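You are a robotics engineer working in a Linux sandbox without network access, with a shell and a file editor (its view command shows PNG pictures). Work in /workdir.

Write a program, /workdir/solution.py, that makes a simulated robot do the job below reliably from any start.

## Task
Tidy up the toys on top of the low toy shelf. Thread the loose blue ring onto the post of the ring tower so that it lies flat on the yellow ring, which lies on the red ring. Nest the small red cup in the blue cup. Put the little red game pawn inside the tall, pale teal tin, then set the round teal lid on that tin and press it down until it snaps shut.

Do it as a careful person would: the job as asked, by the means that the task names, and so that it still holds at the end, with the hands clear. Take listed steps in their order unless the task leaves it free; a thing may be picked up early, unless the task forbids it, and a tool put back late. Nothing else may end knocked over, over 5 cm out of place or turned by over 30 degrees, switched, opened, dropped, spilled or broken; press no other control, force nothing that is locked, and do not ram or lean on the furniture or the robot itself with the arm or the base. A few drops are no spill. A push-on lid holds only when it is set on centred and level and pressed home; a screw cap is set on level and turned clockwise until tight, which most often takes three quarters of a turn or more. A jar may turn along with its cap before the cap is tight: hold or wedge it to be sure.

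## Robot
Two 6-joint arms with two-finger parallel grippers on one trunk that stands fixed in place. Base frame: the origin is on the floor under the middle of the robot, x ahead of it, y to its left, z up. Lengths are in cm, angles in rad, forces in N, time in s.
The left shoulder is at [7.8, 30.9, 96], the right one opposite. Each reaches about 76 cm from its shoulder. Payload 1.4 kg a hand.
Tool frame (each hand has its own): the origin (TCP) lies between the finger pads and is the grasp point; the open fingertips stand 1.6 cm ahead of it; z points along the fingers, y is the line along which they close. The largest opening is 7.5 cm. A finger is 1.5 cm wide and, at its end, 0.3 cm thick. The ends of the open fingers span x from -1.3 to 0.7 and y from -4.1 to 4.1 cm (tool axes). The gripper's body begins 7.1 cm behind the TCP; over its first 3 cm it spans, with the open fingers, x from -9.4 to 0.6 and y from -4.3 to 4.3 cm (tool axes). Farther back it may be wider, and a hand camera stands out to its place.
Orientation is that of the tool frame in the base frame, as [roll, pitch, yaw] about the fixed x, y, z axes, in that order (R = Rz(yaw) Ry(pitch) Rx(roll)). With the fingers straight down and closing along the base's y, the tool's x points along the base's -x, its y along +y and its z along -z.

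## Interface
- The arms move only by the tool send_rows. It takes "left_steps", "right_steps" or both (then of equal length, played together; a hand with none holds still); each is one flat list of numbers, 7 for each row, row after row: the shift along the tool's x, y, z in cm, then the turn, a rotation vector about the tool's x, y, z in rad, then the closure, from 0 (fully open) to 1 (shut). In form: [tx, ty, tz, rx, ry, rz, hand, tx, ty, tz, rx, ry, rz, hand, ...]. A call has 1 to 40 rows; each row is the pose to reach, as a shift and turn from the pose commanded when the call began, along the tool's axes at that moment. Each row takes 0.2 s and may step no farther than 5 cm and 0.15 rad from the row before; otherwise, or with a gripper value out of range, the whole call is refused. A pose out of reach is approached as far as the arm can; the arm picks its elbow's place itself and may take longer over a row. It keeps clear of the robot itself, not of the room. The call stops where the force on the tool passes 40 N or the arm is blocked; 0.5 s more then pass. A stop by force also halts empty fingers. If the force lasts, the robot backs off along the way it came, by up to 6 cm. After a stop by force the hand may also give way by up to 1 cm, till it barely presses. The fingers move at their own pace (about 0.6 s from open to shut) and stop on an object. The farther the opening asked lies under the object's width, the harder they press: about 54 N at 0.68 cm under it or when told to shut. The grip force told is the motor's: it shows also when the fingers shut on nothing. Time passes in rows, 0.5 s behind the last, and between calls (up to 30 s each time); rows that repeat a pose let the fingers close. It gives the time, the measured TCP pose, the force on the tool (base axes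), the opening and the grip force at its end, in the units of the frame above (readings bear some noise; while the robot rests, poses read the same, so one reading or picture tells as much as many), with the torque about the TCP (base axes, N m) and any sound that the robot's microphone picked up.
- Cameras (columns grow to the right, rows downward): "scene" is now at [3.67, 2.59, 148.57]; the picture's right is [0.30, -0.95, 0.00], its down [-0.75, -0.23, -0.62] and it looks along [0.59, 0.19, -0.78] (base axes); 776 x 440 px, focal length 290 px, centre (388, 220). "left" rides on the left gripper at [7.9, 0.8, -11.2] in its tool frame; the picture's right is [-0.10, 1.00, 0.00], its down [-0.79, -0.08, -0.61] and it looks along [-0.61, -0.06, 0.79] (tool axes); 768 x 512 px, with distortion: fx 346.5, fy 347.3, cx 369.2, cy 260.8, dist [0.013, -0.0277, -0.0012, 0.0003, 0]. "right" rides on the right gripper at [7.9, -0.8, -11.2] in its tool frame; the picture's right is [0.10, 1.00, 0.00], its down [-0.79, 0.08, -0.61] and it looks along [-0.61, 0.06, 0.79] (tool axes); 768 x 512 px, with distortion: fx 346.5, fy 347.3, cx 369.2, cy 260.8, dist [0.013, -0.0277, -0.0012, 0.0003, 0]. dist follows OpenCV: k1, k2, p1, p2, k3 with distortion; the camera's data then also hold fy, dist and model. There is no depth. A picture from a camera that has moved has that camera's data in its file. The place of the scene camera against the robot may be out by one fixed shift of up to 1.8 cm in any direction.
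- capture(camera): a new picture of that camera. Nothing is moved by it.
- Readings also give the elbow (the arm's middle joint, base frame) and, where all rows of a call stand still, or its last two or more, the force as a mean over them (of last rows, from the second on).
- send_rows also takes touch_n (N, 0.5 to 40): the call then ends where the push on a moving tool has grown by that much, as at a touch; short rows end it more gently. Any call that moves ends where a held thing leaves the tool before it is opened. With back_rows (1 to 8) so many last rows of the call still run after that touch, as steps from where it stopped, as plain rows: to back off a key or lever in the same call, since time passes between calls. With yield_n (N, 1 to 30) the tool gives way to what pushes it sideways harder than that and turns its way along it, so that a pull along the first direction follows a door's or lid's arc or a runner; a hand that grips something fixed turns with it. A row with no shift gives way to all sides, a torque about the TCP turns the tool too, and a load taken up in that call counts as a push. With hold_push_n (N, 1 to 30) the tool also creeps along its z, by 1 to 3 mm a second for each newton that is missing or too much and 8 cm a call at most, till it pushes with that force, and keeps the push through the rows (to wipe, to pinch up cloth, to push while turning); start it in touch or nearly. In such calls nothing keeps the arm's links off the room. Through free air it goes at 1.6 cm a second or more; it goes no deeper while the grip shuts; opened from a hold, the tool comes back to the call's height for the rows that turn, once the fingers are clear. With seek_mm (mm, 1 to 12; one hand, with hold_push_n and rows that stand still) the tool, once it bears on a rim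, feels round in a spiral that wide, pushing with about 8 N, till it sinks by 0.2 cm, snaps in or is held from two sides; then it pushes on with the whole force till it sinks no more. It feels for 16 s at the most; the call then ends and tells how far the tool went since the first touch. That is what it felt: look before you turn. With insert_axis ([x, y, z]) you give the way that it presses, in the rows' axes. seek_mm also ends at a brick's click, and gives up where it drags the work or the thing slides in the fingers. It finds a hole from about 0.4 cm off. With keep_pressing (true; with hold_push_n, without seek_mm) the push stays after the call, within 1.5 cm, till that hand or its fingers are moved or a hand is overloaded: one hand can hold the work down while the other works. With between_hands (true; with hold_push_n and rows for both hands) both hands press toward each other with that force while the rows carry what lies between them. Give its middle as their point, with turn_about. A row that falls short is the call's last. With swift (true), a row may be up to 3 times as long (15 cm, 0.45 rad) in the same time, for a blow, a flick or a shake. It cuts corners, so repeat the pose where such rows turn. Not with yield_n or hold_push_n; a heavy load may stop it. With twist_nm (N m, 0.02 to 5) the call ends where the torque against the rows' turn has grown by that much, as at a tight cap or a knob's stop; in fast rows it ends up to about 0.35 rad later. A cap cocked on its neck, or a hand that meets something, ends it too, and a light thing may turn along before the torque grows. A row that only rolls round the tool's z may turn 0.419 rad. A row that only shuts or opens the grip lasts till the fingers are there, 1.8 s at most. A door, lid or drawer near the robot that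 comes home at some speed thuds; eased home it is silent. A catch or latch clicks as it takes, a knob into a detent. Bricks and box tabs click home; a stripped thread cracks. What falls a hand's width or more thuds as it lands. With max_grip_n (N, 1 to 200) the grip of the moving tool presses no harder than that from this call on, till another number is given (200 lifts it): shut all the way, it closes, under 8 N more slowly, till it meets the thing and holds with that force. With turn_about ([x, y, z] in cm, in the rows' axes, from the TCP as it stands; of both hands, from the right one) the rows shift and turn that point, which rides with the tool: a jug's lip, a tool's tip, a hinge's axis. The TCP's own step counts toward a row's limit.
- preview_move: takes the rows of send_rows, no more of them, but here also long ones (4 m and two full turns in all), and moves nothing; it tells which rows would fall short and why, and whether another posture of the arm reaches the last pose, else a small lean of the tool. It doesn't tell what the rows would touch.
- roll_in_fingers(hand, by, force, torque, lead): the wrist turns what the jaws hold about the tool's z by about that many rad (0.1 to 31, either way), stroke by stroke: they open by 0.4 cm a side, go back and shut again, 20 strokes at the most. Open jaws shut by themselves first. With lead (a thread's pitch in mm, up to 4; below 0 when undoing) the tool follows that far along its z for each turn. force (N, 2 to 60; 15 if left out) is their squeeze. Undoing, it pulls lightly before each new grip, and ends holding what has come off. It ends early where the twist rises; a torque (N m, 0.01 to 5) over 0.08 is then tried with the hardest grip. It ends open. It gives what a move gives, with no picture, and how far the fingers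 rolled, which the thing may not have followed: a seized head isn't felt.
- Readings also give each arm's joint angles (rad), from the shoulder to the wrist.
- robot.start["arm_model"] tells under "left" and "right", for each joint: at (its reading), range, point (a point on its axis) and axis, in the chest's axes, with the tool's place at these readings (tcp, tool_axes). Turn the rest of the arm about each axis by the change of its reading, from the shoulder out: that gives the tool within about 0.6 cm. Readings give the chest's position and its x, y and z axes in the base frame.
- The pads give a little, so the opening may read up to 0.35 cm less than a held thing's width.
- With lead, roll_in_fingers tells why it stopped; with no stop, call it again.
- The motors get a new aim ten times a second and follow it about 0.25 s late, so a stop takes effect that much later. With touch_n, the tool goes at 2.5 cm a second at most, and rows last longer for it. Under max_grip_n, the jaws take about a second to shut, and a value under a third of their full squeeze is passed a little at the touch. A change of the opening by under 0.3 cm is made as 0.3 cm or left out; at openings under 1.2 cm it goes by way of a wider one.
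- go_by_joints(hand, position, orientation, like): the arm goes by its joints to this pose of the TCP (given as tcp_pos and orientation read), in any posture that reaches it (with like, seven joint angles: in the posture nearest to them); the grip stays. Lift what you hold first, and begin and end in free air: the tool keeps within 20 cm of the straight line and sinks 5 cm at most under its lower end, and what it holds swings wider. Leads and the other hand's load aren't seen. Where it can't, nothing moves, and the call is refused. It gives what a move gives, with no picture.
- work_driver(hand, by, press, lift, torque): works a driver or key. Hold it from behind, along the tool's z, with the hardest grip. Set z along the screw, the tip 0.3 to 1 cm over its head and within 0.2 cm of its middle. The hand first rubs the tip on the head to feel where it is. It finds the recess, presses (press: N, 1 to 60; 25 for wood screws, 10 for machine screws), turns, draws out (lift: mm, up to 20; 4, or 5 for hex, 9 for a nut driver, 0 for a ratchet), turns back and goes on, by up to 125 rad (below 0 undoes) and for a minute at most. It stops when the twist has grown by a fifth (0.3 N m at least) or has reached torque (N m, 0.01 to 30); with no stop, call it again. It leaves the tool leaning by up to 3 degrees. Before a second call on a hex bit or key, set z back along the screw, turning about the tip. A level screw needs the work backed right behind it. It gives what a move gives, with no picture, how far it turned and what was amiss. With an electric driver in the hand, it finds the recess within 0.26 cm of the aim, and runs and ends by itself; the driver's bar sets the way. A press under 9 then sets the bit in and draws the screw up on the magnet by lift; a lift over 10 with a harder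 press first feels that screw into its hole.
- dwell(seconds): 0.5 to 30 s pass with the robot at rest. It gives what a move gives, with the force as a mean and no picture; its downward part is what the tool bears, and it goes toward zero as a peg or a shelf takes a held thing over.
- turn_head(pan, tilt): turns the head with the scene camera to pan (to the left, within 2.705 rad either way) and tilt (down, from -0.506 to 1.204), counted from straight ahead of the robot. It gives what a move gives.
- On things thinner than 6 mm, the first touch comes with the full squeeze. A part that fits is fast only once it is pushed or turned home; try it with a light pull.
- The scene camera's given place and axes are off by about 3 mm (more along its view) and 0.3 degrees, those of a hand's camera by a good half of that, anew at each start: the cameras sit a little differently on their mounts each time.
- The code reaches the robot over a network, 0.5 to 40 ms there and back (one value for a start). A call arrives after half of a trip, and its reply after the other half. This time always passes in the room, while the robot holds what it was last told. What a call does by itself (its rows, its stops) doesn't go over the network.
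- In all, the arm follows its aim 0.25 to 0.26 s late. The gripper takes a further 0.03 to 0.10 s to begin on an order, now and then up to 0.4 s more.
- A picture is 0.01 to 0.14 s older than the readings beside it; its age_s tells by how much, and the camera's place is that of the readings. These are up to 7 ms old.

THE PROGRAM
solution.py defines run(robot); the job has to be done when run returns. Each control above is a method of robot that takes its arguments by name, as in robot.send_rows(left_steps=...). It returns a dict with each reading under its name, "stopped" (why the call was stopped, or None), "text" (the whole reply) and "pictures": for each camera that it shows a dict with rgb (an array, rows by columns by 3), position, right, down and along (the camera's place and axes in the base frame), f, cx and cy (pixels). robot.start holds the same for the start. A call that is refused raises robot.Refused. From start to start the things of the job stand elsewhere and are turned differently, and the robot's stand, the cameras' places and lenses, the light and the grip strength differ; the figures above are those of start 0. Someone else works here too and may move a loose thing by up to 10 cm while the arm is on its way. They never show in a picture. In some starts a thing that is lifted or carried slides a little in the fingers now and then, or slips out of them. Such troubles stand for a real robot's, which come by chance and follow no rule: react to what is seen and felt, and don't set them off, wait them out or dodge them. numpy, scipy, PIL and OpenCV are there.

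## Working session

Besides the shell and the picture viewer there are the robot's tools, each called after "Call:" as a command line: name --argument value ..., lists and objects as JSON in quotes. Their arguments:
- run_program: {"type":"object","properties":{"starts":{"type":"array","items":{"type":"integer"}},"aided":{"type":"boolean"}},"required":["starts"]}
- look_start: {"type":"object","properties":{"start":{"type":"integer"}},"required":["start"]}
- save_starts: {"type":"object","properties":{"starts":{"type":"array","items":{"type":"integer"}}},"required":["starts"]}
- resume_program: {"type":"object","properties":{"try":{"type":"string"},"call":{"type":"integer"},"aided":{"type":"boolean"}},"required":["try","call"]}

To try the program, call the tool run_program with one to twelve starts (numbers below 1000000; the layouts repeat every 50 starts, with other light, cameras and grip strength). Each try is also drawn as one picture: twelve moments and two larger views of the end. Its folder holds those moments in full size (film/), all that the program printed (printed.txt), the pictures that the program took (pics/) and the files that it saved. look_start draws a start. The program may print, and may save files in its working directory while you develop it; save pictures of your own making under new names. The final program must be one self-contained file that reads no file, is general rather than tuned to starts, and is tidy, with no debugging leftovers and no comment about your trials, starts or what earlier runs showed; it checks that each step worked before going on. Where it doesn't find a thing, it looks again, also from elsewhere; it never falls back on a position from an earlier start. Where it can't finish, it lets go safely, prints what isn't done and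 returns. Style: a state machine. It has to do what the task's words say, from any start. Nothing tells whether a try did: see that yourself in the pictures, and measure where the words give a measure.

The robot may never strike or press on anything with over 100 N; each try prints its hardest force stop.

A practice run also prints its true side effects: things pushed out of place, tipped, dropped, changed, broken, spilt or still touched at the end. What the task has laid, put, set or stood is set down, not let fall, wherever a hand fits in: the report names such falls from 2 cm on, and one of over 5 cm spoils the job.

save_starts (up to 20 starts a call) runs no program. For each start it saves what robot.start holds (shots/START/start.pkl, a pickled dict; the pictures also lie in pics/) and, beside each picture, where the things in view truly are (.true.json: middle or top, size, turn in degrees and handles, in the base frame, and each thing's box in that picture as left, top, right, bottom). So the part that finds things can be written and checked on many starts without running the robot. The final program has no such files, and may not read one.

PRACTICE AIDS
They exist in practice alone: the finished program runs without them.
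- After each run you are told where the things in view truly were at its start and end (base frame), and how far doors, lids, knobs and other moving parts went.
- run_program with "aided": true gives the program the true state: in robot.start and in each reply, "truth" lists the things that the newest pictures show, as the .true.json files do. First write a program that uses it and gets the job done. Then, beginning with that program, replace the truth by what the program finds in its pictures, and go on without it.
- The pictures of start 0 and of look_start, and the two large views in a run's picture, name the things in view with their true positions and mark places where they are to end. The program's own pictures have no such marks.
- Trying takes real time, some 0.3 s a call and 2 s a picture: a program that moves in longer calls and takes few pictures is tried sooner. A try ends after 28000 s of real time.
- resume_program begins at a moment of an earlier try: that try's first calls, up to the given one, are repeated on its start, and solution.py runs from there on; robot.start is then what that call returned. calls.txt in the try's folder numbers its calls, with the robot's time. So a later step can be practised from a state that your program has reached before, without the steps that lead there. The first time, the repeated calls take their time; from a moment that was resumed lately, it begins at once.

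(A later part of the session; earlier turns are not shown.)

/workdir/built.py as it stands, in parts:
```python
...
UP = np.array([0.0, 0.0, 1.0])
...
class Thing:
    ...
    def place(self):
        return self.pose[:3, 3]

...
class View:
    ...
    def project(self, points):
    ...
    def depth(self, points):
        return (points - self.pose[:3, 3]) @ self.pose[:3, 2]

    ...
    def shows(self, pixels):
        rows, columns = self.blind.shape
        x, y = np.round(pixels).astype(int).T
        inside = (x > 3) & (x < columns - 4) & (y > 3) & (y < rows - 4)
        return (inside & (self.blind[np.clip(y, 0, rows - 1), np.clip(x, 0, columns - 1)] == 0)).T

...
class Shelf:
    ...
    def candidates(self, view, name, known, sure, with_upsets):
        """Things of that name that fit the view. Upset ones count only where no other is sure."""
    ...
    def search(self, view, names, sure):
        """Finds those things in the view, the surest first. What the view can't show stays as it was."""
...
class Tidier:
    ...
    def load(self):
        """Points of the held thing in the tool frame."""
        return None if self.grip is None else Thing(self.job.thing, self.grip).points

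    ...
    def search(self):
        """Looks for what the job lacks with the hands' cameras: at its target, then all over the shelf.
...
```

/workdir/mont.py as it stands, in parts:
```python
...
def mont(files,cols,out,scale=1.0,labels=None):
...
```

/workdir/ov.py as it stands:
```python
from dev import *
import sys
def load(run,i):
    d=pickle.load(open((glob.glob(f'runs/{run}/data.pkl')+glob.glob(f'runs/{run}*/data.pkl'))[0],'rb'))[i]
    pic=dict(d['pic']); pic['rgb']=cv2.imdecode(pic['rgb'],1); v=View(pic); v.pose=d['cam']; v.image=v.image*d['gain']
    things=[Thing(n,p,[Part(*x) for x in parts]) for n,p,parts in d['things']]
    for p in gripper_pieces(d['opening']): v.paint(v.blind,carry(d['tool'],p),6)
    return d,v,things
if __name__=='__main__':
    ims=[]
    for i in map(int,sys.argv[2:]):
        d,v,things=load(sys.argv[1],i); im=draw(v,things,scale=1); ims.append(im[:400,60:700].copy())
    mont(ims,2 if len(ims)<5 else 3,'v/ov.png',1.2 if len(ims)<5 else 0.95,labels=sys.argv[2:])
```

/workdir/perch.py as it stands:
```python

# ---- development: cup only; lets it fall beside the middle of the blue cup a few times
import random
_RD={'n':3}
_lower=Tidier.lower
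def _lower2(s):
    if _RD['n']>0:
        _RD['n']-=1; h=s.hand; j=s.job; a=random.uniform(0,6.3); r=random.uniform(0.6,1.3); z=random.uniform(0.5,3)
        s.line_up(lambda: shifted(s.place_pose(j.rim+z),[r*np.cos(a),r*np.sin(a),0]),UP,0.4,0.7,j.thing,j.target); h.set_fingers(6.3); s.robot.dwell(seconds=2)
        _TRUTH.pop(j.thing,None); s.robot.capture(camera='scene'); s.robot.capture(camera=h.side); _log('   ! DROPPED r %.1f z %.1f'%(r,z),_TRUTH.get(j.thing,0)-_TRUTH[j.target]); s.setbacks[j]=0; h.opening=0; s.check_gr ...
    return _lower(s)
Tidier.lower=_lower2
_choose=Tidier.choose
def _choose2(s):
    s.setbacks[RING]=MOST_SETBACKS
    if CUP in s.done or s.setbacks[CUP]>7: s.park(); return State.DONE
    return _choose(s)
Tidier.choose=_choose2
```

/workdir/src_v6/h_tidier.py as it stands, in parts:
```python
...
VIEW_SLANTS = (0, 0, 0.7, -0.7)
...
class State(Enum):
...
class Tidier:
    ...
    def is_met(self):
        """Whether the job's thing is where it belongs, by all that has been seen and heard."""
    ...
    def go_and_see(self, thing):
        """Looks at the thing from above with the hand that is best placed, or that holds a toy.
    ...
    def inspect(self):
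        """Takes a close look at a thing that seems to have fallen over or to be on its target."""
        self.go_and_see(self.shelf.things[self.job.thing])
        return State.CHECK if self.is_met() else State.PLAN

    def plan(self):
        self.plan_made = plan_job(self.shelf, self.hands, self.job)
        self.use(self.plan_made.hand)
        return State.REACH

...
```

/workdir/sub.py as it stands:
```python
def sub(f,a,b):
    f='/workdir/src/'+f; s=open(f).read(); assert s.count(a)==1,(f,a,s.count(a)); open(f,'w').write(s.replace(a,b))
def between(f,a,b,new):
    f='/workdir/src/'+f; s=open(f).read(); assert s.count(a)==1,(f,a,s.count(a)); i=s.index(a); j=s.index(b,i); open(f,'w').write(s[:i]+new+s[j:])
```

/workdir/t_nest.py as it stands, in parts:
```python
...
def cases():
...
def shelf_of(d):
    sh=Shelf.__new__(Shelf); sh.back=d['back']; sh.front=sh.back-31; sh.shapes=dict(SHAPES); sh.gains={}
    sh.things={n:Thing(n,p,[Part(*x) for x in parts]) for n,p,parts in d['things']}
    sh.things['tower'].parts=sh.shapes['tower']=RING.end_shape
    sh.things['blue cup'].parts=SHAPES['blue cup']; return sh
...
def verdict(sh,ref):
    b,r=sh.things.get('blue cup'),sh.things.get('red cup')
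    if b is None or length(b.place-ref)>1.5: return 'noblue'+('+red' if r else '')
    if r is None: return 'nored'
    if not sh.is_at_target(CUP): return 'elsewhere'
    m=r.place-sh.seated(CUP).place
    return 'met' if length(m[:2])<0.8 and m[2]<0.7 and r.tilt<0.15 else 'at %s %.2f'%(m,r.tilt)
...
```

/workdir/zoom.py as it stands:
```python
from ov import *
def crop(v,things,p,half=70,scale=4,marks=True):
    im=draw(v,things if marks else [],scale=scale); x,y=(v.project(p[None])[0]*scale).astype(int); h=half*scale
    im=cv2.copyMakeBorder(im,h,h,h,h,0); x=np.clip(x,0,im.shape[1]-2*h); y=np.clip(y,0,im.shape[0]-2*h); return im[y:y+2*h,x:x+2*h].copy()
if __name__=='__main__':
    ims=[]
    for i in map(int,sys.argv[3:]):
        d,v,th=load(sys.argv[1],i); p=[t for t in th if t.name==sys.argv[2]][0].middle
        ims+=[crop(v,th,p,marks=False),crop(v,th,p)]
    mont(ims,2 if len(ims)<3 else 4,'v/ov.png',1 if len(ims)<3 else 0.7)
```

View /workdir/v/ov.png

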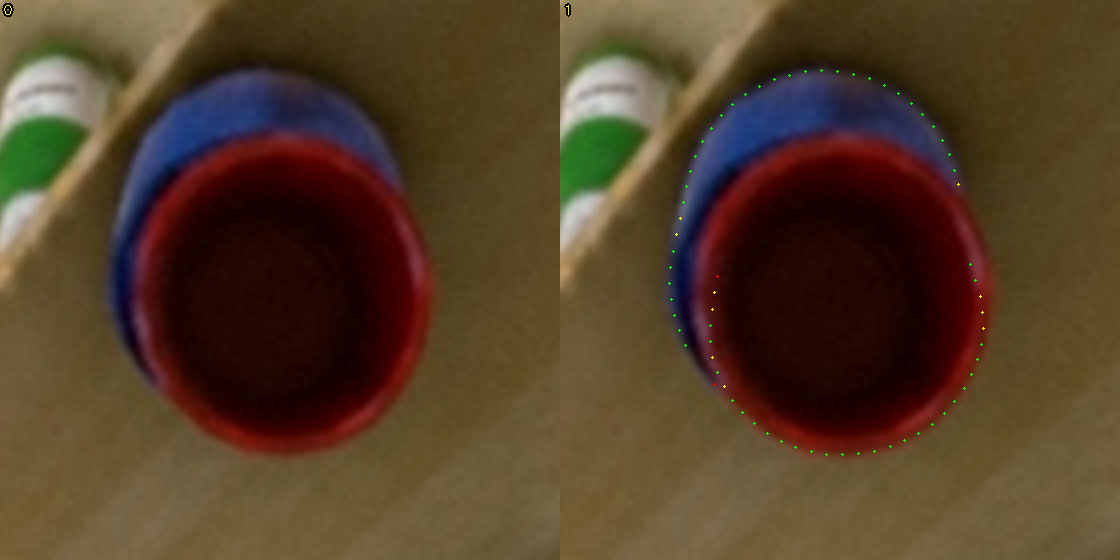

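```bash
cd /workdir; cat > t_n2.py <<'EOF'
from t_nest import *
from zoom import crop
ims=[]
for r,D,idx,sc in cases():
    n=0
    for i in [idx[0]-1]+idx:
        d=D[i]
        if d['held'] or n>2 or not any(x[0]=='blue cup' for x in d['things']): continue
        _,v,_=load(r[5:]+'/',i); sh=shelf_of(d); b=sh.things['blue cup']; ref=b.place.copy()
        if not v.shows(v.project(b.points)).all() or v.depth(b.place)<5: continue
        n+=1
        sh=shelf_of(d); sh.things.pop('red cup',None); del sh.things['blue cup']
        sh.search(v,['red cup','blue cup'],0.8); w=verdict(sh,ref)
        if w!='met':
            b=sh.things['blue cup']; print(r,i,w,b.place-ref,b.is_loose,b.tilt,'red cup' in [x[0] for x in d['things']]); ims.append(crop(v,list(sh.things.values()),ref+2*UP,half=60,scale=2))
    if len(ims)>9: break
mont(ims,5,'v/ov.png',1)
EOF
python t_n2.py
```

```text
runs/023_start14 29 nored [ 0.    0.   -0.01] False 1.1337286812809752e-05 False
runs/023_start14 30 nored [-0.    0.01 -0.01] False 2.1864777010438066e-05 False
runs/023_start15 27 nored [-0.01 -0.01 -0.01] False 2.8293110657826013e-05 False
runs/023_start15 28 nored [ 0.01 -0.05 -0.  ] False 7.688453071397376e-05 False
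runs/023_start23 29 nored [-0.06 -0.06 -0.02] False 4.303325069176317e-05 False
runs/023_start25 23 nored [-0.02  0.03 -0.02] False 5.153812989454087e-05 True
runs/023_start25 24 nored [ 0.01 -0.01 -0.02] False 6.0842698424945026e-05 False
runs/023_start35 29 nored [ 0.    0.01 -0.02] False 1.6457082857977768e-05 False
runs/023_start35 30 nored [ 0.05  0.05 -0.02] False 3.637456163078979e-05 False
runs/024_start1 66 nored [ 0.   -0.   -0.04] False 5.2830980048839684e-05 True
runs/024_start1 67 nored [ 0.01  0.03 -0.04] False 1.7073284649656406e-05 False
runs/024_start1 68 nored [ 0.02  0.03 -0.05] False 5.829268742320383e-06 False
```

View /workdir/v/ov.png

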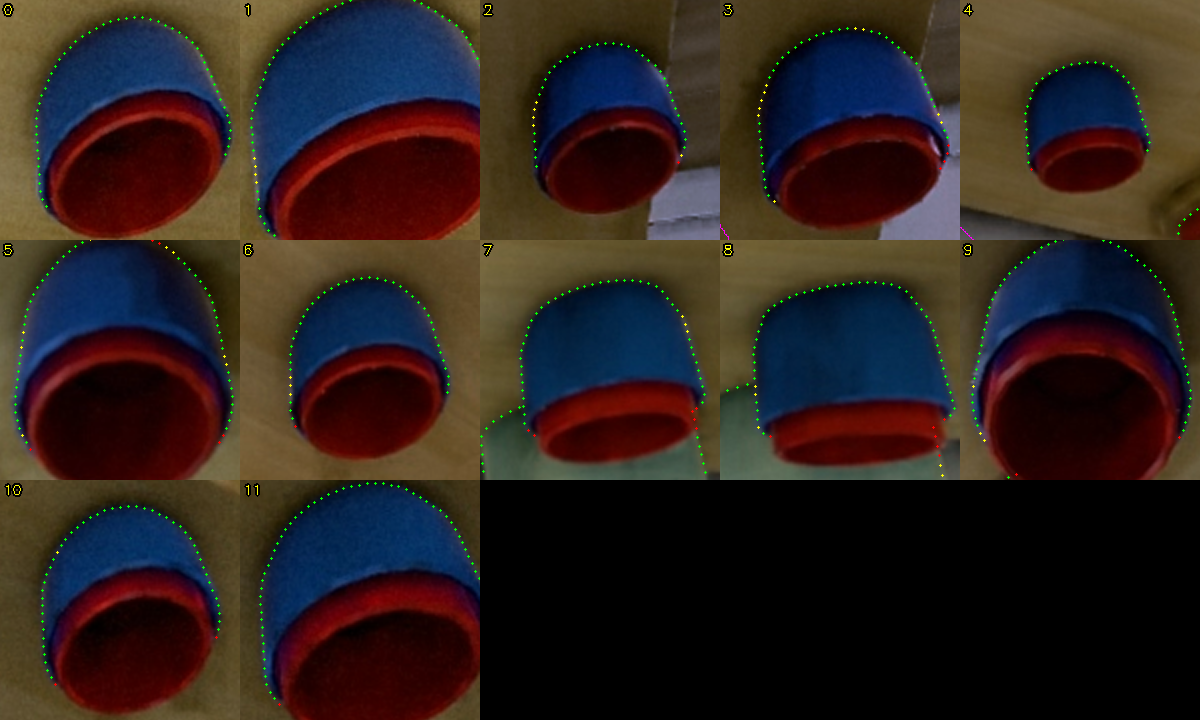

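```bash
cd /workdir; cat > t_n3.py <<'EOF'
from t_nest import *
for r,i in (('023_start14',29),('023_start15',27),('024_start1',66)):
    d,v,_=load(r+'/',i); sh=shelf_of(d); b=sh.things['blue cup']; ref=b.place.copy(); sh.things.pop('red cup',None); del sh.things['blue cup']
    print(r,list(sh.things))
    for up in (False,True):
        for w,m,t in sh.candidates(v,'blue cup',[],0.8,up)[:6]: print('  ',up,round(w,1),m,len(t.parts),t.place-ref,t.is_loose)
    for w,m,t in sh.candidates(v,'red cup',[],0.8,False)[:6]: print('  red',up,round(w,1),m,len(t.parts),t.place-ref,t.is_loose)
    sh.search(v,['red cup','blue cup'],0.8); print(list(sh.things))
    for w,m,t in sh.candidates(v,'red cup',[],0.8,True)[:6]: print('  red',up,round(w,1),m,len(t.parts),t.place-ref,t.is_loose)
EOF
python t_n3.py
```

```text
023_start14 ['tower', 'pawn', 'tin', 'lid']
   True 57.7 Match(expected=115, confirmed=np.float64(86.3395783543024)) 2 [ 0.    0.   -0.01] False
['tower', 'pawn', 'tin', 'lid', 'blue cup']
  red True 52.7 Match(expected=63, confirmed=np.float64(57.82807017596359)) 1 [-0.43 -0.38  1.4 ] True
023_start15 ['tin', 'tower', 'pawn', 'lid']
   True 39.7 Match(expected=87, confirmed=np.float64(63.36788234605625)) 2 [-0.01 -0.01 -0.01] False
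   True 39.2 Match(expected=87, confirmed=np.float64(63.10236160984825)) 2 [-0.01 -0.01 -0.01] False
   True 28.9 Match(expected=41, confirmed=np.float64(34.960082251514116)) 1 [-0.03  0.04 -0.01] False
   True 23.3 Match(expected=45, confirmed=np.float64(37.03502616437942)) 1 [ 0.07 -0.34  0.47] True
['tin', 'tower', 'pawn', 'lid', 'blue cup']
  red True 30.9 Match(expected=47, confirmed=np.float64(38.97391378999995)) 1 [ 0.06 -0.25  1.11] True
024_start1 ['tower', 'tin', 'pawn', 'lid']
   True 50.2 Match(expected=131, confirmed=np.float64(90.5810963229765)) 2 [ 0.   -0.   -0.04] False
   True 47.9 Match(expected=131, confirmed=np.float64(89.44378900861949)) 2 [ 0.   -0.   -0.04] False
['tower', 'tin', 'pawn', 'lid', 'blue cup']
  red True 47.1 Match(expected=69, confirmed=np.float64(58.03421547087633)) 1 [-0.03  0.18  1.4 ] True
```

```bash
cd /workdir; python - <<'EOF'
from sub import *
between('h_tidier.py','    def go_and_see(self, thing):','        stance, hand = max(','''    def go_and_see(self, thing, is_second_look=False):
        """Looks at the thing from above with the hand that is best placed, or that holds a toy.

        A second look is from another side, and so is one after some setbacks.
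        """
        hands = self.hands if self.grip is None else [self.hand]
        slant = VIEW_SLANTS[(int(self.setbacks[self.job]) + 2 * is_second_look) % len(VIEW_SLANTS)]
''')
between('h_tidier.py','    def inspect(self):','    def plan(self):','''    def inspect(self):
        """Takes a close look at a thing that seems to have fallen over or to be on its target.

        Seen along its axis, one that sits askew looks as if it sat right, so that takes two looks.
        """
        for is_second_look in (False, True):
            self.go_and_see(self.shelf.things[self.job.thing], is_second_look)
            if not self.is_met():
                return State.PLAN
        return State.CHECK

''')
EOF
./mk.sh hooks.py perch.py
```

```text
1856 solution.py
```

Call:
run_program --starts '[30,80,130,2,9,12,17,28,37,21]' --aided true

```text
start 30: the program ran to its end; ended at 204 s after 122 calls; force stops 0; side effects: none; picture: runs/037_start30/film.png
truly, at the start (base frame, cm): tower ring middle [36.6, 12.9, 70.9], turned -100.0 degrees; tower ring middle [46.2, 27.0, 74.3], turned -180.0 degrees; stacking cup middle [54.7, 7.8, 72.0], turned -31.0 degrees; stacking cup top [36.1, 1.1, 70.5], turned 24.0 degrees; game pawn middle [39.8, -14.6, 72.1], turned -155.0 degrees; tea caddy middle [53.3, -4.0, 76.4], turned 113.0 degrees; stacking cup middle [36.1, 1.1, 72.1], turned 24.0 degrees; tower ring middle [46.2, 27.0, 72.5], turned -180.0 degrees; ring tower middle [46.2, 27.0, 76.0], turned -180.0 degrees; tea caddy lid middle [49.2, -17.0, 71.7], turned -180.0 degrees
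truly, at the end (base frame, cm): tower ring middle [36.6, 12.9, 70.9], turned -100.0 degrees; tower ring middle [46.2, 27.0, 74.3], turned -180.0 degrees; stacking cup middle [36.0, 0.7, 73.3], turned -19.0 degrees; stacking cup top [36.0, 0.8, 70.5], turned 25.0 degrees; game pawn middle [39.8, -14.6, 72.1], turned -155.0 degrees; tea caddy middle [53.3, -4.0, 76.4], turned 113.0 degrees; leafy plant middle [45.3, 59.8, 85.2], turned 180.0 degrees; tower ring middle [46.2, 27.0, 72.5], turned -180.0 degrees; ring tower middle [46.2, 27.0, 76.0], turned -180.0 degrees
LOWER: the fingers do not hold the red cup (opening 6.29 cm)
LOWER: the fingers do not hold the red cup (opening 6.34 cm)
LOWER: the fingers do not hold the red cup (opening 6.28 cm)
NOT done: thread the blue ring onto the post
Done: nest the red cup in the blue cup
NOT done: put the pawn in the tin
NOT done: press the lid onto the tin

start 80: the program ran to its end; ended at 256 s after 147 calls; force stops 0; side effects: none; picture: runs/037_start80/film.png
truly, at the start (base frame, cm): tower ring middle [36.6, 12.9, 70.9], turned -100.0 degrees; tower ring middle [46.2, 27.0, 74.3], turned 180.0 degrees; stacking cup middle [54.7, 7.8, 72.0], turned -31.0 degrees; stacking cup top [36.1, 1.1, 70.5], turned 24.0 degrees; game pawn middle [39.8, -14.6, 72.1], turned -155.0 degrees; tea caddy middle [53.3, -4.0, 76.4], turned 113.0 degrees; stacking cup middle [36.1, 1.1, 72.1], turned 24.0 degrees; tower ring middle [46.2, 27.0, 72.5], turned 180.0 degrees; ring tower middle [46.2, 27.0, 76.0], turned 180.0 degrees; tea caddy lid middle [49.2, -17.0, 71.7], turned 180.0 degrees; crayon picture of flowers middle [64.1, 13.0, 128.0], turned -90.0 degrees
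truly, at the end (base frame, cm): tower ring middle [36.6, 12.9, 70.9], turned -100.0 degrees; tower ring middle [46.2, 27.0, 74.3], turned 180.0 degrees; stacking cup middle [35.6, 0.3, 72.9], turned -166.0 degrees; stacking cup top [35.6, 0.3, 70.5], turned 25.0 degrees; game pawn middle [39.8, -14.6, 72.1], turned -155.0 degrees; tea caddy middle [53.3, -4.0, 76.4], turned 113.0 degrees; leafy plant middle [45.3, 59.8, 85.2], turned 180.0 degrees; tower ring middle [46.2, 27.0, 72.5], turned 180.0 degrees; ring tower middle [46.2, 27.0, 76.0], turned 180.0 degrees
LOWER: the fingers do not hold the red cup (opening 6.29 cm)
LOWER: the fingers do not hold the red cup (opening 6.26 cm)
LOWER: the fingers do not hold the red cup (opening 6.31 cm)
NOT done: thread the blue ring onto the post
Done: nest the red cup in the blue cup
NOT done: put the pawn in the tin
NOT done: press the lid onto the tin

start 130: the program ran to its end; ended at 247 s after 151 calls; force stops 0; side effects: none; picture: runs/037_start130/film.png
truly, at the start (base frame, cm): tower ring middle [36.6, 12.9, 70.9], turned -100.0 degrees; tower ring middle [46.2, 27.0, 74.3], turned 180.0 degrees; stacking cup middle [54.7, 7.8, 72.0], turned -31.0 degrees; stacking cup top [36.1, 1.1, 70.5], turned 24.0 degrees; game pawn middle [39.8, -14.6, 72.1], turned -155.0 degrees; tea caddy middle [53.3, -4.0, 76.4], turned 113.0 degrees; stacking cup middle [36.1, 1.1, 72.1], turned 24.0 degrees; tower ring middle [46.2, 27.0, 72.5], turned 180.0 degrees; tea caddy lid middle [49.2, -17.0, 71.7], turned 180.0 degrees; ring tower middle [46.2, 27.0, 76.0], turned 180.0 degrees
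truly, at the end (base frame, cm): tower ring middle [36.6, 12.9, 70.9], turned -100.0 degrees; tower ring middle [46.2, 27.0, 74.3], turned 180.0 degrees; stacking cup middle [35.4, 1.3, 72.9], turned 6.0 degrees; stacking cup top [35.4, 1.3, 70.5], turned 17.0 degrees; game pawn middle [39.8, -14.6, 72.1], turned -155.0 degrees; tea caddy middle [53.3, -4.0, 76.4], turned 113.0 degrees; leafy plant middle [45.3, 59.8, 85.2], turned 180.0 degrees; tower ring middle [46.2, 27.0, 72.5], turned 180.0 degrees; ring tower middle [46.2, 27.0, 76.0], turned 180.0 degrees
LOWER: the fingers do not hold the red cup (opening 6.31 cm)
LOWER: the fingers do not hold the red cup (opening 6.26 cm)
LOWER: the fingers do not hold the red cup (opening 6.32 cm)
NOT done: thread the blue ring onto the post
Done: nest the red cup in the blue cup
NOT done: put the pawn in the tin
NOT done: press the lid onto the tin

start 2: the program ran to its end; ended at 203 s after 122 calls; force stops 0; side effects: none; picture: runs/037_start2/film.png
truly, at the start (base frame, cm): tower ring middle [42.4, 4.7, 70.9], turned -94.0 degrees; tower ring middle [57.7, 22.0, 74.3], turned 180.0 degrees; stacking cup middle [61.8, 4.5, 72.0], turned -172.0 degrees; stacking cup top [46.2, -5.9, 70.5], turned 160.0 degrees; game pawn middle [41.0, -18.0, 72.1], turned -143.0 degrees; tea caddy middle [59.0, -5.8, 76.4], turned 172.0 degrees; leafy plant middle [50.3, 54.8, 85.2], turned 180.0 degrees; stacking cup middle [46.2, -5.9, 72.1], turned 160.0 degrees
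truly, at the end (base frame, cm): tower ring middle [42.4, 4.7, 70.9], turned -94.0 degrees; tower ring middle [57.7, 22.0, 74.3], turned 180.0 degrees; stacking cup middle [46.1, -6.1, 75.1], turned -101.0 degrees; stacking cup top [46.3, -6.0, 70.5], turned 163.0 degrees; game pawn middle [41.0, -18.0, 72.1], turned -143.0 degrees; tea caddy middle [59.0, -5.8, 76.4], turned 172.0 degrees; leafy plant middle [50.3, 54.8, 85.2], turned 180.0 degrees
LOWER: the fingers do not hold the red cup (opening 6.36 cm)
LOWER: the fingers do not hold the red cup (opening 6.28 cm)
LOWER: the fingers do not hold the red cup (opening 6.32 cm)
NOT done: thread the blue ring onto the post
Done: nest the red cup in the blue cup
NOT done: put the pawn in the tin
NOT done: press the lid onto the tin

start 9: the program ran to its end; ended at 147 s after 90 calls; force stops 0; side effects: none; picture: runs/037_start9/film.png
truly, at the start (base frame, cm): tower ring middle [41.7, 14.2, 70.9], turned 56.0 degrees; tower ring middle [57.9, 27.0, 74.3], turned 180.0 degrees; stacking cup middle [63.9, 10.9, 72.0], turned -15.0 degrees; stacking cup top [48.9, 1.9, 70.5], turned -101.0 degrees; game pawn middle [39.7, -14.3, 72.1], turned 84.0 degrees; tea caddy middle [63.9, -3.0, 76.4], turned 180.0 degrees; leafy plant middle [50.3, 59.8, 85.2], turned 180.0 degrees; stacking cup middle [48.9, 1.9, 72.1], turned -101.0 degrees
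truly, at the end (base frame, cm): tower ring middle [41.7, 14.2, 70.9], turned 56.0 degrees; tower ring middle [57.9, 27.0, 74.3], turned 180.0 degrees; stacking cup middle [48.8, 2.0, 73.2], turned -11.0 degrees; stacking cup top [48.7, 1.9, 70.5], turned -101.0 degrees; game pawn middle [39.7, -14.3, 72.1], turned 84.0 degrees; tea caddy middle [63.9, -3.0, 76.4], turned 180.0 degrees; leafy plant middle [50.3, 59.8, 85.2], turned 180.0 degrees
LOWER: the fingers do not hold the red cup (opening 6.35 cm)
LOWER: the fingers do not hold the red cup (opening 6.28 cm)
NOT done: thread the blue ring onto the post
Done: nest the red cup in the blue cup
NOT done: put the pawn in the tin
NOT done: press the lid onto the tin

start 12: the program ran to its end; ended at 96 s after 55 calls; force stops 0; side effects: none; picture: runs/037_start12/film.png
truly, at the start (base frame, cm): tower ring middle [43.4, 16.6, 70.9], turned 16.0 degrees; tower ring middle [56.2, 27.0, 74.3], turned -180.0 degrees; stacking cup middle [65.3, 13.9, 72.0], turned 162.0 degrees; stacking cup top [44.9, 5.3, 70.5], turned 130.0 degrees; game pawn middle [44.4, -11.3, 72.1], turned -132.0 degrees; tea caddy middle [63.4, 1.5, 76.4], turned 99.0 degrees; leafy plant middle [50.3, 59.8, 85.2], turned 180.0 degrees; stacking cup middle [44.9, 5.3, 72.1], turned 130.0 degrees
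truly, at the end (base frame, cm): tower ring middle [43.4, 16.6, 70.9], turned 16.0 degrees; tower ring middle [56.2, 27.0, 74.3], turned -180.0 degrees; stacking cup middle [44.8, 5.5, 75.1], turned 147.0 degrees; stacking cup top [44.9, 5.3, 70.5], turned 130.0 degrees; game pawn middle [44.4, -11.3, 72.1], turned -132.0 degrees; tea caddy middle [63.4, 1.5, 76.4], turned 99.0 degrees; leafy plant middle [50.3, 59.8, 85.2], turned 180.0 degrees
LOWER: the fingers do not hold the red cup (opening 6.34 cm)
NOT done: thread the blue ring onto the post
Done: nest the red cup in the blue cup
NOT done: put the pawn in the tin
NOT done: press the lid onto the tin

start 17: the program ran to its end; ended at 164 s after 91 calls; force stops 0; side effects: none; picture: runs/037_start17/film.png
truly, at the start (base frame, cm): tower ring middle [42.6, 11.9, 70.9], turned 165.0 degrees; tower ring middle [56.1, 27.0, 74.3], turned 180.0 degrees; stacking cup middle [56.9, 13.5, 72.0], turned 13.0 degrees; stacking cup top [44.1, -1.3, 70.5], turned -16.0 degrees; game pawn middle [41.6, -15.4, 72.1], turned -39.0 degrees; tea caddy middle [62.7, -0.4, 76.4], turned 3.0 degrees; stacking cup middle [44.1, -1.3, 72.1], turned -16.0 degrees; leafy plant middle [50.3, 59.8, 85.2], turned 180.0 degrees
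truly, at the end (base frame, cm): tower ring middle [42.6, 11.9, 70.9], turned 165.0 degrees; tower ring middle [56.1, 27.0, 74.3], turned 180.0 degrees; stacking cup middle [42.9, 1.0, 73.2], turned -20.0 degrees; stacking cup top [42.8, 1.1, 70.5], turned -21.0 degrees; game pawn middle [41.6, -15.4, 72.1], turned -39.0 degrees; tea caddy middle [62.7, -0.4, 76.4], turned 3.0 degrees
LOWER: the fingers do not hold the red cup (opening 6.25 cm)
GRASP: the left arm was stopped: stopped in row 9 (left hand): the held thing left the tool; the commanded pose is now the measured one
NOT done: thread the blue ring onto the post
Done: nest the red cup in the blue cup
NOT done: put the pawn in the tin
NOT done: press the lid onto the tin

start 28: the program ran to its end; ended at 95 s after 53 calls; force stops 0; side effects: none; picture: runs/037_start28/film.png
truly, at the start (base frame, cm): tower ring middle [48.2, 12.6, 70.9], turned 32.0 degrees; tower ring middle [53.0, 24.3, 74.3], turned 180.0 degrees; stacking cup middle [58.3, 13.8, 72.0], turned 156.0 degrees; stacking cup top [46.7, 1.7, 70.5], turned -130.0 degrees; game pawn middle [48.0, -11.4, 72.1], turned -69.0 degrees; tea caddy middle [61.4, -5.1, 76.4], turned -14.0 degrees; leafy plant middle [50.3, 59.8, 85.2], turned 180.0 degrees; stacking cup middle [46.7, 1.7, 72.1], turned -130.0 degrees; tea caddy lid middle [56.0, -19.7, 71.7], turned 180.0 degrees
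truly, at the end (base frame, cm): tower ring middle [48.2, 12.6, 70.9], turned 32.0 degrees; tower ring middle [53.0, 24.3, 74.3], turned 180.0 degrees; stacking cup middle [46.6, 1.7, 73.3], turned 144.0 degrees; stacking cup top [46.7, 1.7, 70.5], turned -130.0 degrees; game pawn middle [48.0, -11.4, 72.1], turned -69.0 degrees; tea caddy middle [61.4, -5.1, 76.4], turned -14.0 degrees; leafy plant middle [50.3, 59.8, 85.2], turned 180.0 degrees
LOWER: the fingers do not hold the red cup (opening 6.34 cm)
NOT done: thread the blue ring onto the post
Done: nest the red cup in the blue cup
NOT done: put the pawn in the tin
NOT done: press the lid onto the tin

start 37: the program ran to its end; ended at 157 s after 87 calls; force stops 0; side effects: stacking cup n2 was pushed out of place; picture: runs/037_start37/film.png
truly, at the start (base frame, cm): tower ring middle [42.6, 18.5, 70.9], turned -47.0 degrees; tower ring middle [55.9, 27.0, 74.3], turned 180.0 degrees; stacking cup middle [63.3, 9.4, 72.0], turned 103.0 degrees; stacking cup top [50.6, 9.1, 70.5], turned -78.0 degrees; game pawn middle [42.8, -20.0, 72.1], turned -108.0 degrees; tea caddy middle [64.0, -3.1, 76.4], turned -81.0 degrees; stacking cup middle [50.6, 9.1, 72.1], turned -78.0 degrees; tower ring middle [55.9, 27.0, 72.5], turned 180.0 degrees; ring tower middle [55.9, 27.0, 76.0], turned 180.0 degrees
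truly, at the end (base frame, cm): tower ring middle [42.6, 18.5, 70.9], turned -47.0 degrees; tower ring middle [55.9, 27.0, 74.3], turned 180.0 degrees; stacking cup middle [48.7, -4.7, 73.2], turned 74.0 degrees; stacking cup top [48.6, -4.6, 70.5], turned -106.0 degrees; game pawn middle [42.8, -20.0, 72.1], turned -108.0 degrees; tea caddy middle [64.0, -3.1, 76.4], turned -81.0 degrees; leafy plant middle [50.3, 59.8, 85.2], turned 180.0 degrees
LOWER: the fingers do not hold the red cup (opening 6.34 cm)
CARRY: the blue cup does not show where it should be
NOT done: thread the blue ring onto the post
Done: nest the red cup in the blue cup
NOT done: put the pawn in the tin
NOT done: press the lid onto the tin

start 21: the program ran to its end; ended at 103 s after 55 calls; force stops 0; side effects: stacking cup n1 tipped; picture: runs/037_start21/film.png
truly, at the start (base frame, cm): tower ring middle [37.4, 12.0, 70.9], turned 86.0 degrees; tower ring middle [51.2, 22.0, 74.3], turned 180.0 degrees; stacking cup middle [53.1, 6.8, 72.0], turned 8.0 degrees; stacking cup top [43.9, -10.7, 70.5], turned 29.0 degrees; game pawn middle [43.5, -18.3, 72.1], turned 112.0 degrees; tea caddy middle [57.1, -6.0, 76.4], turned 13.0 degrees; stacking cup middle [43.9, -10.7, 72.1], turned 29.0 degrees; tea caddy lid middle [54.2, -22.0, 71.7], turned 180.0 degrees; tower ring middle [51.2, 22.0, 72.5], turned 180.0 degrees; ring tower middle [51.2, 22.0, 76.0], turned 180.0 degrees
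truly, at the end (base frame, cm): tower ring middle [37.4, 12.0, 70.9], turned 86.0 degrees; tower ring middle [51.2, 22.0, 74.3], turned 180.0 degrees; stacking cup middle [43.8, -10.6, 75.1], turned -9.0 degrees; stacking cup top [43.9, -10.8, 70.5], turned 29.0 degrees; game pawn middle [43.5, -18.3, 72.1], turned 112.0 degrees; tea caddy middle [57.1, -6.0, 76.4], turned 13.0 degrees; leafy plant middle [45.3, 54.8, 85.2], turned 180.0 degrees
LOWER: the fingers do not hold the red cup (opening 6.31 cm)
NOT done: thread the blue ring onto the post
Done: nest the red cup in the blue cup
NOT done: put the pawn in the tin
NOT done: press the lid onto the tin
```

```bash
cd /workdir; python summ.py 037; for s in 2 12 21; do grep -v "slide\|swing" runs/037_start$s/log.txt | tail -14 | cut -c1-200; echo; done
```

```text
037_start2 done 1 looks 33 [red l50] !67.2 DROPPED r 0.7 z 2.2 [ 0.2  0.   1.2 36. ] ~87.0INSPE [red r16] !125.8 DROPPED r 1.0 z 1.5 [-0.2 -0.3  1.5 31. ] ~144.5INSPE [red r52] !176.7 DROPPED r 1.1 z 2.7 [-0.2 -0.1  1.3 35. ] ~196.9INSPE 
      END ring at [42.4  4.7 70.   0. ] | red cup at [46.1 -6.1 71.3 35. ] | pawn 21.7 z0.0 t0 | lid unseen 
037_start9 done 1 looks 24 [red l46] !66.5 DROPPED r 1.0 z 2.9 [ 0.1 -0.2  1.7 34. ] ~85.3INSPE [red l22] !117.8 DROPPED r 0.7 z 0.7 [0.1 0.1 0.9 4. ] ~139.4INSPE 
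      END ring at [41.7 14.2 70.   0. ] | red cup at [48.8  2.  70.9  4. ] | pawn 26.7 z0.0 t0 | lid unseen 
037_start12 done 1 looks 14 [red l54] !66.9 DROPPED r 0.6 z 0.6 [-0.1  0.2  1.7 34. ] ~87.9INSPE 
      END ring at [43.4 16.6 70.   0. ] | red cup at [44.8  5.5 71.7 34. ] | pawn 22.9 z0.0 t0 | lid unseen 
037_start17 done 1 looks 25 [red l30] ~44.2REACH [red l22] !76.4 DROPPED r 0.9 z 2.7 [ 0.1 -0.1  1.   3. ] ~98.3INSPE [red l46] !115.1  stopped in row 9 (left hand): the held thing left the tool; the comm <115.8 GRASP -> the left arm was stopped: stopped in row 9 (left hand): the held thing left the t> ~134.7INSPE [red l-8] ~145.2REACH ~155.7INSPE 
      END ring at [42.6 11.9 70.   0. ] | red cup at [42.9  1.  71.   4. ] | pawn 25.9 z0.0 t0 | lid unseen 
037_start21 done 1 looks 13 [red l38] !71.2 DROPPED r 0.9 z 2.2 [-0.1  0.2  1.2 39. ] ~95.1INSPE 
      END ring at [37.4 12.  70.   0. ] | red cup at [ 43.8 -10.6  71.2  39. ] | pawn 18.3 z0.0 t0 | lid unseen 
037_start28 done 1 looks 13 [red l26] !65.1 DROPPED r 0.8 z 1.5 [-0.1  0.   1.   3. ] ~86.9INSPE 
      END ring at [48.2 12.6 70.   0. ] | red cup at [46.6  1.7 71.   3. ] | pawn 14.8 z0.0 t0 | lid unseen 
037_start30 done 1 looks 33 [red l50] !69.8 DROPPED r 1.2 z 2.3 [-0.1 -0.3  2.  30. ] ~88.4INSPE [red r58] !127.2 DROPPED r 0.6 z 1.7 [ 0.1  0.1  1.6 34. ] ~145.9INSPE [red r16] !176.1 DROPPED r 0.6 z 2.7 [ 0.  -0.1  1.   4. ] ~197.8INSPE 
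      END ring 17.1 z0.0 t0 | red cup at [36.   0.7 71.   4. ] | pawn 17.2 z0.0 t0 | lid unseen 
037_start37 done 1 looks 23 [red l54] !68.8 DROPPED r 1.0 z 1.2 [ 0.1 -0.1  1.   4. ] ~89.9INSPE [red l30] <112.4 CARRY -> the blue cup does not show where it should be> ~130.4SET_D ~149.0INSPE 
      END ring at [42.6 18.5 70.   0. ] | red cup at [48.7 -4.7 71.   4. ] | pawn 27.1 z0.0 t0 | lid unseen 
037_start80 done 1 looks 42 [red l34] !75.5 DROPPED r 1.2 z 1.4 [ 0.2  0.2  1.5 31. ] ~94.3INSPE [red r4] !134.9 DROPPED r 0.7 z 2.7 [-0.2  0.1  1.9 37. ] ~154.2INSPE [red r-14] !188.4 DROPPED r 0.9 z 2.4 [-0.1 -0.1  1.5 32. ] ~207.5INSPE [red r58] 
      END ring 17.1 z0.0 t0 | red cup at [35.6  0.3 70.9  0. ] | pawn 17.2 z0.0 t0 | lid unseen 
037_start130 done 1 looks 44 [red l34] !79.0 DROPPED r 0.6 z 3.0 [ 0.2 -0.2  1.5 31. ] ~97.8INSPE [red l22] !130.5 DROPPED r 0.8 z 2.9 [-0.1  0.   1.   3. ] ~151.5INSPE [red l26] !174.6 DROPPED r 0.7 z 1.3 [ 0.1  0.   1.2 41. ] ~192.6INSPE [red r4] 
      END ring 17.1 z0.0 t0 | red cup at [35.4  1.3 70.9  0. ] | pawn 17.2 z0.0 t0 | lid unseen 
 179.3     fingers (6.1,) 6.0 0.1
 180.4 RECOVER -> State.SURVEY
 188.5   head plant[54.9, 55.8] tin[60.2, -6.2] ring[43.5, 4.3] tower[58.8, 21.7] pawn[42.3, -18.5] lid[61.8, -22.4] blue cup[47.1, -6.6] red cup[47.2, -6.8]L1.1
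 188.5 SURVEY -> State.CHOOSE
 188.5 CHOOSE -> State.INSPECT
 194.2   look 31 right d [-0.03 -0.01  0.14] [-0.2 -0.1 -0.1] tin:87/104 ring:76/79 tower:16/18 lid:85/91 blue cup:29/33 red cup:28/34
 194.2        rel [-0.14  0.06  1.61] lean [-0.3  0.9] T1 L grip [ 0.19  0.4  18.75] true [-0.2 -0.1  1.3 35. ]
 196.9   look 32 right d [ 0.02  0.06 -0.02] [-0.1 -0.  -0. ] tin:117/134 ring:93/94 tower:143/156 pawn:34/37 lid:31/34 blue cup:31/39 red cup:27/39
 196.9        rel [ 0.08 -0.7   1.44] lean [-0.7 -1.5] T2 L grip [-0.14 -0.59 18.72] true [-0.2 -0.1  1.3 35. ]
 196.9 INSPECT -> State.CHECK
 196.9 CHECK -> State.SURVEY
 203.2   head plant[54.9, 55.8] tin[60.2, -6.2] ring[43.4, 4.3] tower[58.7, 21.7] pawn[42.1, -18.5] lid[61.8, -22.5] blue cup[47.3, -6.4]
 203.2 SURVEY -> State.CHOOSE
 203.2 END ring at [42.4  4.7 70.   0. ] | red cup at [46.1 -6.1 71.3 35. ] | pawn 21.7 z0.0 t0 | lid unseen

  69.5     fingers (6.1,) 6.02 0.0
  70.6 RECOVER -> State.SURVEY
  79.5   head plant[54.4, 60.7] tin[64.2, 1.3] ring[44.0, 16.3] tower[56.8, 26.9] pawn[45.1, -11.6] lid[59.9, -17.2] blue cup[45.5, 4.9] red cup[45.5, 5.0]L0.9
  79.5 SURVEY -> State.CHOOSE
  79.5 CHOOSE -> State.INSPECT
  85.2   look 12 left d [ 0.1  -0.12 -0.21] [ 0.1 -0.4  0. ] tin:56/67 ring:32/33 tower:140/153 pawn:33/35 lid:20/22 blue cup:33/38 red cup:27/34
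  85.2        rel [0.42 0.19 1.35] lean [-1.  -0.6] T1 L grip [ 0.64  0.39 18.83] true [-0.1  0.2  1.7 34. ]
  87.9   look 13 left d [-0.01 -0.    0.12] [-0.4 -0.2 -0.1] tin:135/153 pawn:33/35 lid:24/25 blue cup:30/39 red cup:30/37
  87.9        rel [-0.07  0.08  1.94] lean [-7.7  1.1] T8 L grip [ 0.32  0.02 18.2 ] true [-0.1  0.2  1.7 34. ]
  87.9 INSPECT -> State.CHECK
  87.9 CHECK -> State.SURVEY
  95.6   head plant[54.4, 60.7] tin[64.1, 1.3] ring[44.0, 16.3] tower[56.8, 26.7] pawn[45.1, -11.5] lid[60.0, -17.3] blue cup[45.5, 5.1]
  95.6 SURVEY -> State.CHOOSE
  95.6 END ring at [43.4 16.6 70.   0. ] | red cup at [44.8  5.5 71.7 34. ] | pawn 22.9 z0.0 t0 | lid unseen

  73.6     fingers (6.1,) 6.02 0.2
  74.7 RECOVER -> State.SURVEY
  86.2   head plant[50.1, 55.3] tin[58.4, -6.6] ring[38.7, 11.6] tower[52.5, 21.4] pawn[44.8, -18.9] lid[55.6, -22.7] blue cup[45.1, -11.3] red cup[45.1, -11.3]L0.8
  86.2 SURVEY -> State.CHOOSE
  86.2 CHOOSE -> State.INSPECT
  93.3   look 11 left d [-0.07 -0.04 -0.05] [-0.3 -0.5  0.1] tin:126/151 pawn:33/36 lid:53/56 blue cup:34/40 red cup:26/31
  93.3        rel [ 0.47 -0.14  1.77] lean [-0.7  0.9] T1 L grip [ 0.14  0.57 19.74] true [-0.1  0.2  1.2 39. ]
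  95.1   look 12 left d [-0.01  0.01  0.06] [ 0.1 -0.  -0.1] tin:172/196 pawn:28/30 lid:46/51 blue cup:30/40 red cup:20/28
  95.1        rel [ 0.14 -0.26  1.88] lean [-4.2  0.6] T4 L grip [ 0.45 -0.28 19.29] true [-0.1  0.2  1.2 39. ]
  95.1 INSPECT -> State.CHECK
  95.1 CHECK -> State.SURVEY
 103.4   head plant[50.1, 55.3] tin[58.4, -6.6] ring[38.7, 11.6] tower[52.5, 21.4] pawn[44.7, -18.8] lid[55.5, -22.7] blue cup[45.2, -11.3]
 103.4 SURVEY -> State.CHOOSE
 103.4 END ring at [37.4 12.  70.   0. ] | red cup at [ 43.8 -10.6  71.2  39. ] | pawn 18.3 z0.0 t0 | lid unseen
```

```bash
cd /workdir; grep -v "swing" runs/037_start37/log.txt | sed -n '/DROPPED/,$p' | cut -c1-190 | head -70
```

```text
  68.8    ! DROPPED r 1.0 z 1.2 [ 0.1 -0.1  1.   4. ]
  71.3     fingers (6.1,) 6.04 0.0
  72.5     slide miss [-0.01  0.12 -0.06] [0.3 0.6 0.1] F [-1.3, -0.4, -2.1] w 6.04
  72.5 RECOVER -> State.SURVEY
  81.4   head plant[55.8, 60.9] tin[65.3, -3.2] ring[44.0, 18.4] tower[57.3, 26.8] pawn[43.8, -20.2] lid[60.1, -17.0] blue cup[52.0, 8.9] red cup[52.0, 9.0]L1.1
  81.4 SURVEY -> State.CHOOSE
  81.4 CHOOSE -> State.INSPECT
  87.2   look 11 left d [0.03 0.04 0.08] [-0.1 -0.  -0. ] tin:57/76 tower:165/179 pawn:35/38 lid:39/41 blue cup:39/42 red cup:28/37
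  87.2        rel [-0.18  0.09  1.89] lean [-2.   2.4] T3 L grip [ 0.82 -0.03 18.25] true [ 0.1 -0.1  1.   4. ]
  89.9   look 12 left d [-0.01 -0.13 -0.13] [-0.  -0.1 -0. ] tin:61/67 lid:46/50 blue cup:36/45 red cup:26/40
  89.9        rel [0.   0.24 2.19] lean [-5.2  7.7] T9 L grip [ 0.16  0.58 17.83] true [ 0.1 -0.1  1.   4. ]
  89.9 INSPECT -> State.PLAN
  89.9 PLAN -> State.REACH
  89.9   plan red cup left tilt 30 head -24 merit 2.2
  92.7     fingers (7.5,) 7.5 0.1
  95.4   look 13 left d [-0.05 -0.01 -0.01] [ 0.1  0.1 -0. ] tin:96/122 tower:108/115 pawn:37/42 lid:57/60 blue cup:41/43 red cup:39/53
  95.4        rel [-0.34  0.43  2.06] lean [-9.5  2.2] T10 L grip [ 5.4   0.69 14.81] true [ 0.1 -0.1  1.   4. ]
  96.9   look 14 left d [0.08 0.08 0.03] [0.1 0.1 0. ] tin:73/109 tower:111/117 pawn:36/41 lid:56/60 blue cup:56/64 red cup:40/53
  96.9        rel [-0.46  0.5   1.81] lean [-8.3  1.5] T8 L grip [ 3.61  0.33 11.19] true [ 0.1 -0.1  1.   4. ]
  99.4     slide miss [-0.08  0.08  0.04] [-0.4  0.4 -0. ] F [0.5, 0.7, 1.7] w 7.5
  99.4   look 15 left d [ 0.01 -0.    0.04] [ 0.  -0.1  0. ] tin:33/39 tower:89/97 lid:42/46 blue cup:62/68 red cup:38/66
  99.4        rel [-0.77  0.45  1.62] lean [-4.  -0.2] T4 L grip [ 2.17 -0.27  7.3 ] true [ 0.1 -0.1  1.   4. ]
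 101.4     slide miss [-0.09 -0.08 -0.22] [-0.1  0.2  0.1] F [-3.8, 2.3, 1.4] w 7.5
 101.4   look 16 left d [ 0.03 -0.03  0.06] [0. 0. 0.] tin:20/23 tower:44/46 lid:35/38 blue cup:65/71 red cup:37/61
 101.4        rel [-0.67  0.3   1.43] lean [-0.8 -0.6] T1 L grip [1.37 0.04 4.41] true [ 0.1 -0.1  1.   4. ]
 103.4     slide miss [ 0.09 -0.16  0.13] [ 0.2 -0.1  0.2] F [3.6, -2.6, -2.7] w 7.5
 105.2     slide miss [0.07 0.05 0.06] [ 0.2 -0.   0.1] F [-4.2, 0.9, 2.3] w 7.5
 105.2   look 17 left d [-0.01 -0.08  0.05] [-0.  0. -0.] tin:23/25 tower:40/42 lid:39/41 blue cup:66/70 red cup:36/79
 105.2        rel [-0.87  0.36  1.55] lean [ 0.2 -1.3] T1 L grip [1.94 0.02 4.18] true [ 0.1 -0.1  1.   4. ]
 105.2 REACH -> State.GRASP
 108.2     fingers (0, 15) 4.73 11.6
 110.5     slide miss [-0.3   0.15 -0.4 ] [0.4 0.8 0. ] F [1.3, -1.2, -3.4] w 4.73
 110.5   look 18 left d [-0.02  0.04 -0.09] [-0.  0. -0.] tin:24/46 tower:64/68 lid:62/66 blue cup:2/74
 110.5        rel [-1.3   0.55  6.56] lean [ 1.  -1.5] T2  grip [2.15 0.01 4.06] true [ 0.  -0.1  1.   4. ]
 110.5 GRASP -> State.CARRY
 112.4   look 19 left d [-0.03 -0.02 -0.01] [ 0.   0.1 -0. ] tin:35/73 tower:41/45 lid:62/67 blue cup:0/72
 112.4        rel [-0.2   0.25  7.98] lean [ 0.4 -0.6] T1  grip [2.14 0.01 4.03] true [0.1 0.  1.  3. ]
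 112.4 CARRY -> the blue cup does not show where it should be
 112.4   stance merit 3.8 head -25 height 1.6
 115.7     slide miss [-0.25  0.02 -0.17] [ 0.3  0.6 -0.1] F [-0.7, 0.2, 0.1] w 4.73
 115.7 RECOVER -> State.SET_DOWN
 122.7   look 20 left d [-0.03  0.19 -0.02] [ 0.1 -0.   0.1] tin:40/59 pawn:41/45 lid:9/17 blue cup:0/63
 122.7        rel [ -6.   -10.23   6.49] lean [-0.6 -2.7] T3  grip [ 2.   -0.03  4.  ] true [0.1 0.  1.1 3. ]
 126.0     slide miss [ 0.99 -0.9   1.46] [-1.9 -2.1 -0.1] F [-3.3, 4.3, 6.1] w 4.73
 127.7     fingers (7.5,) 7.5 0.1
 130.4     slide miss [-0.55  0.58 -0.65] [0.2 0.3 0.1] F [2.9, -2.6, -0.8] w 7.5
 130.4 SET_DOWN -> State.SURVEY
 139.5   head plant[55.8, 60.9] tin[65.4, -3.3] ring[44.0, 18.4] tower[57.5, 26.8] pawn[44.1, -20.2] lid[60.2, -17.2] blue cup[50.0, -4.9] red cup[50.0, -4.9]L1.1
 139.5 SURVEY -> State.CHOOSE
 139.5 CHOOSE -> State.INSPECT
 146.1   look 21 left d [ 0.11  0.01 -0.13] [ 0.1 -0.2  0.1] tin:120/153 ring:50/51 tower:138/154 pawn:42/45 lid:62/66 blue cup:37/43 red cup:27/31
 146.1        rel [-0.1  -0.    1.38] lean [-1.4 -1.6] T2 L grip [ 1.22  0.14 19.6 ] true [ 0.1 -0.1  1.   4. ]
 149.0   look 22 left d [-0.03 -0.12 -0.07] [-0.2 -0.1 -0.1] tin:75/99 pawn:34/37 lid:53/56 blue cup:39/45 red cup:26/32
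 149.0        rel [-0.2   0.06  1.43] lean [0.1 2. ] T2 L grip [ 0.96  0.35 19.53] true [ 0.1 -0.1  1.   4. ]
 149.0 INSPECT -> State.CHECK
 149.0 CHECK -> State.SURVEY
 156.7   head plant[55.8, 60.9] tin[65.4, -3.3] ring[44.0, 18.4] tower[57.4, 26.8] pawn[44.2, -20.0] lid[60.2, -17.2] blue cup[50.0, -4.8]
 156.7 SURVEY -> State.CHOOSE
 156.7 END ring at [42.6 18.5 70.   0. ] | red cup at [48.7 -4.7 71.   4. ] | pawn 27.1 z0.0 t0 | lid unseen
```

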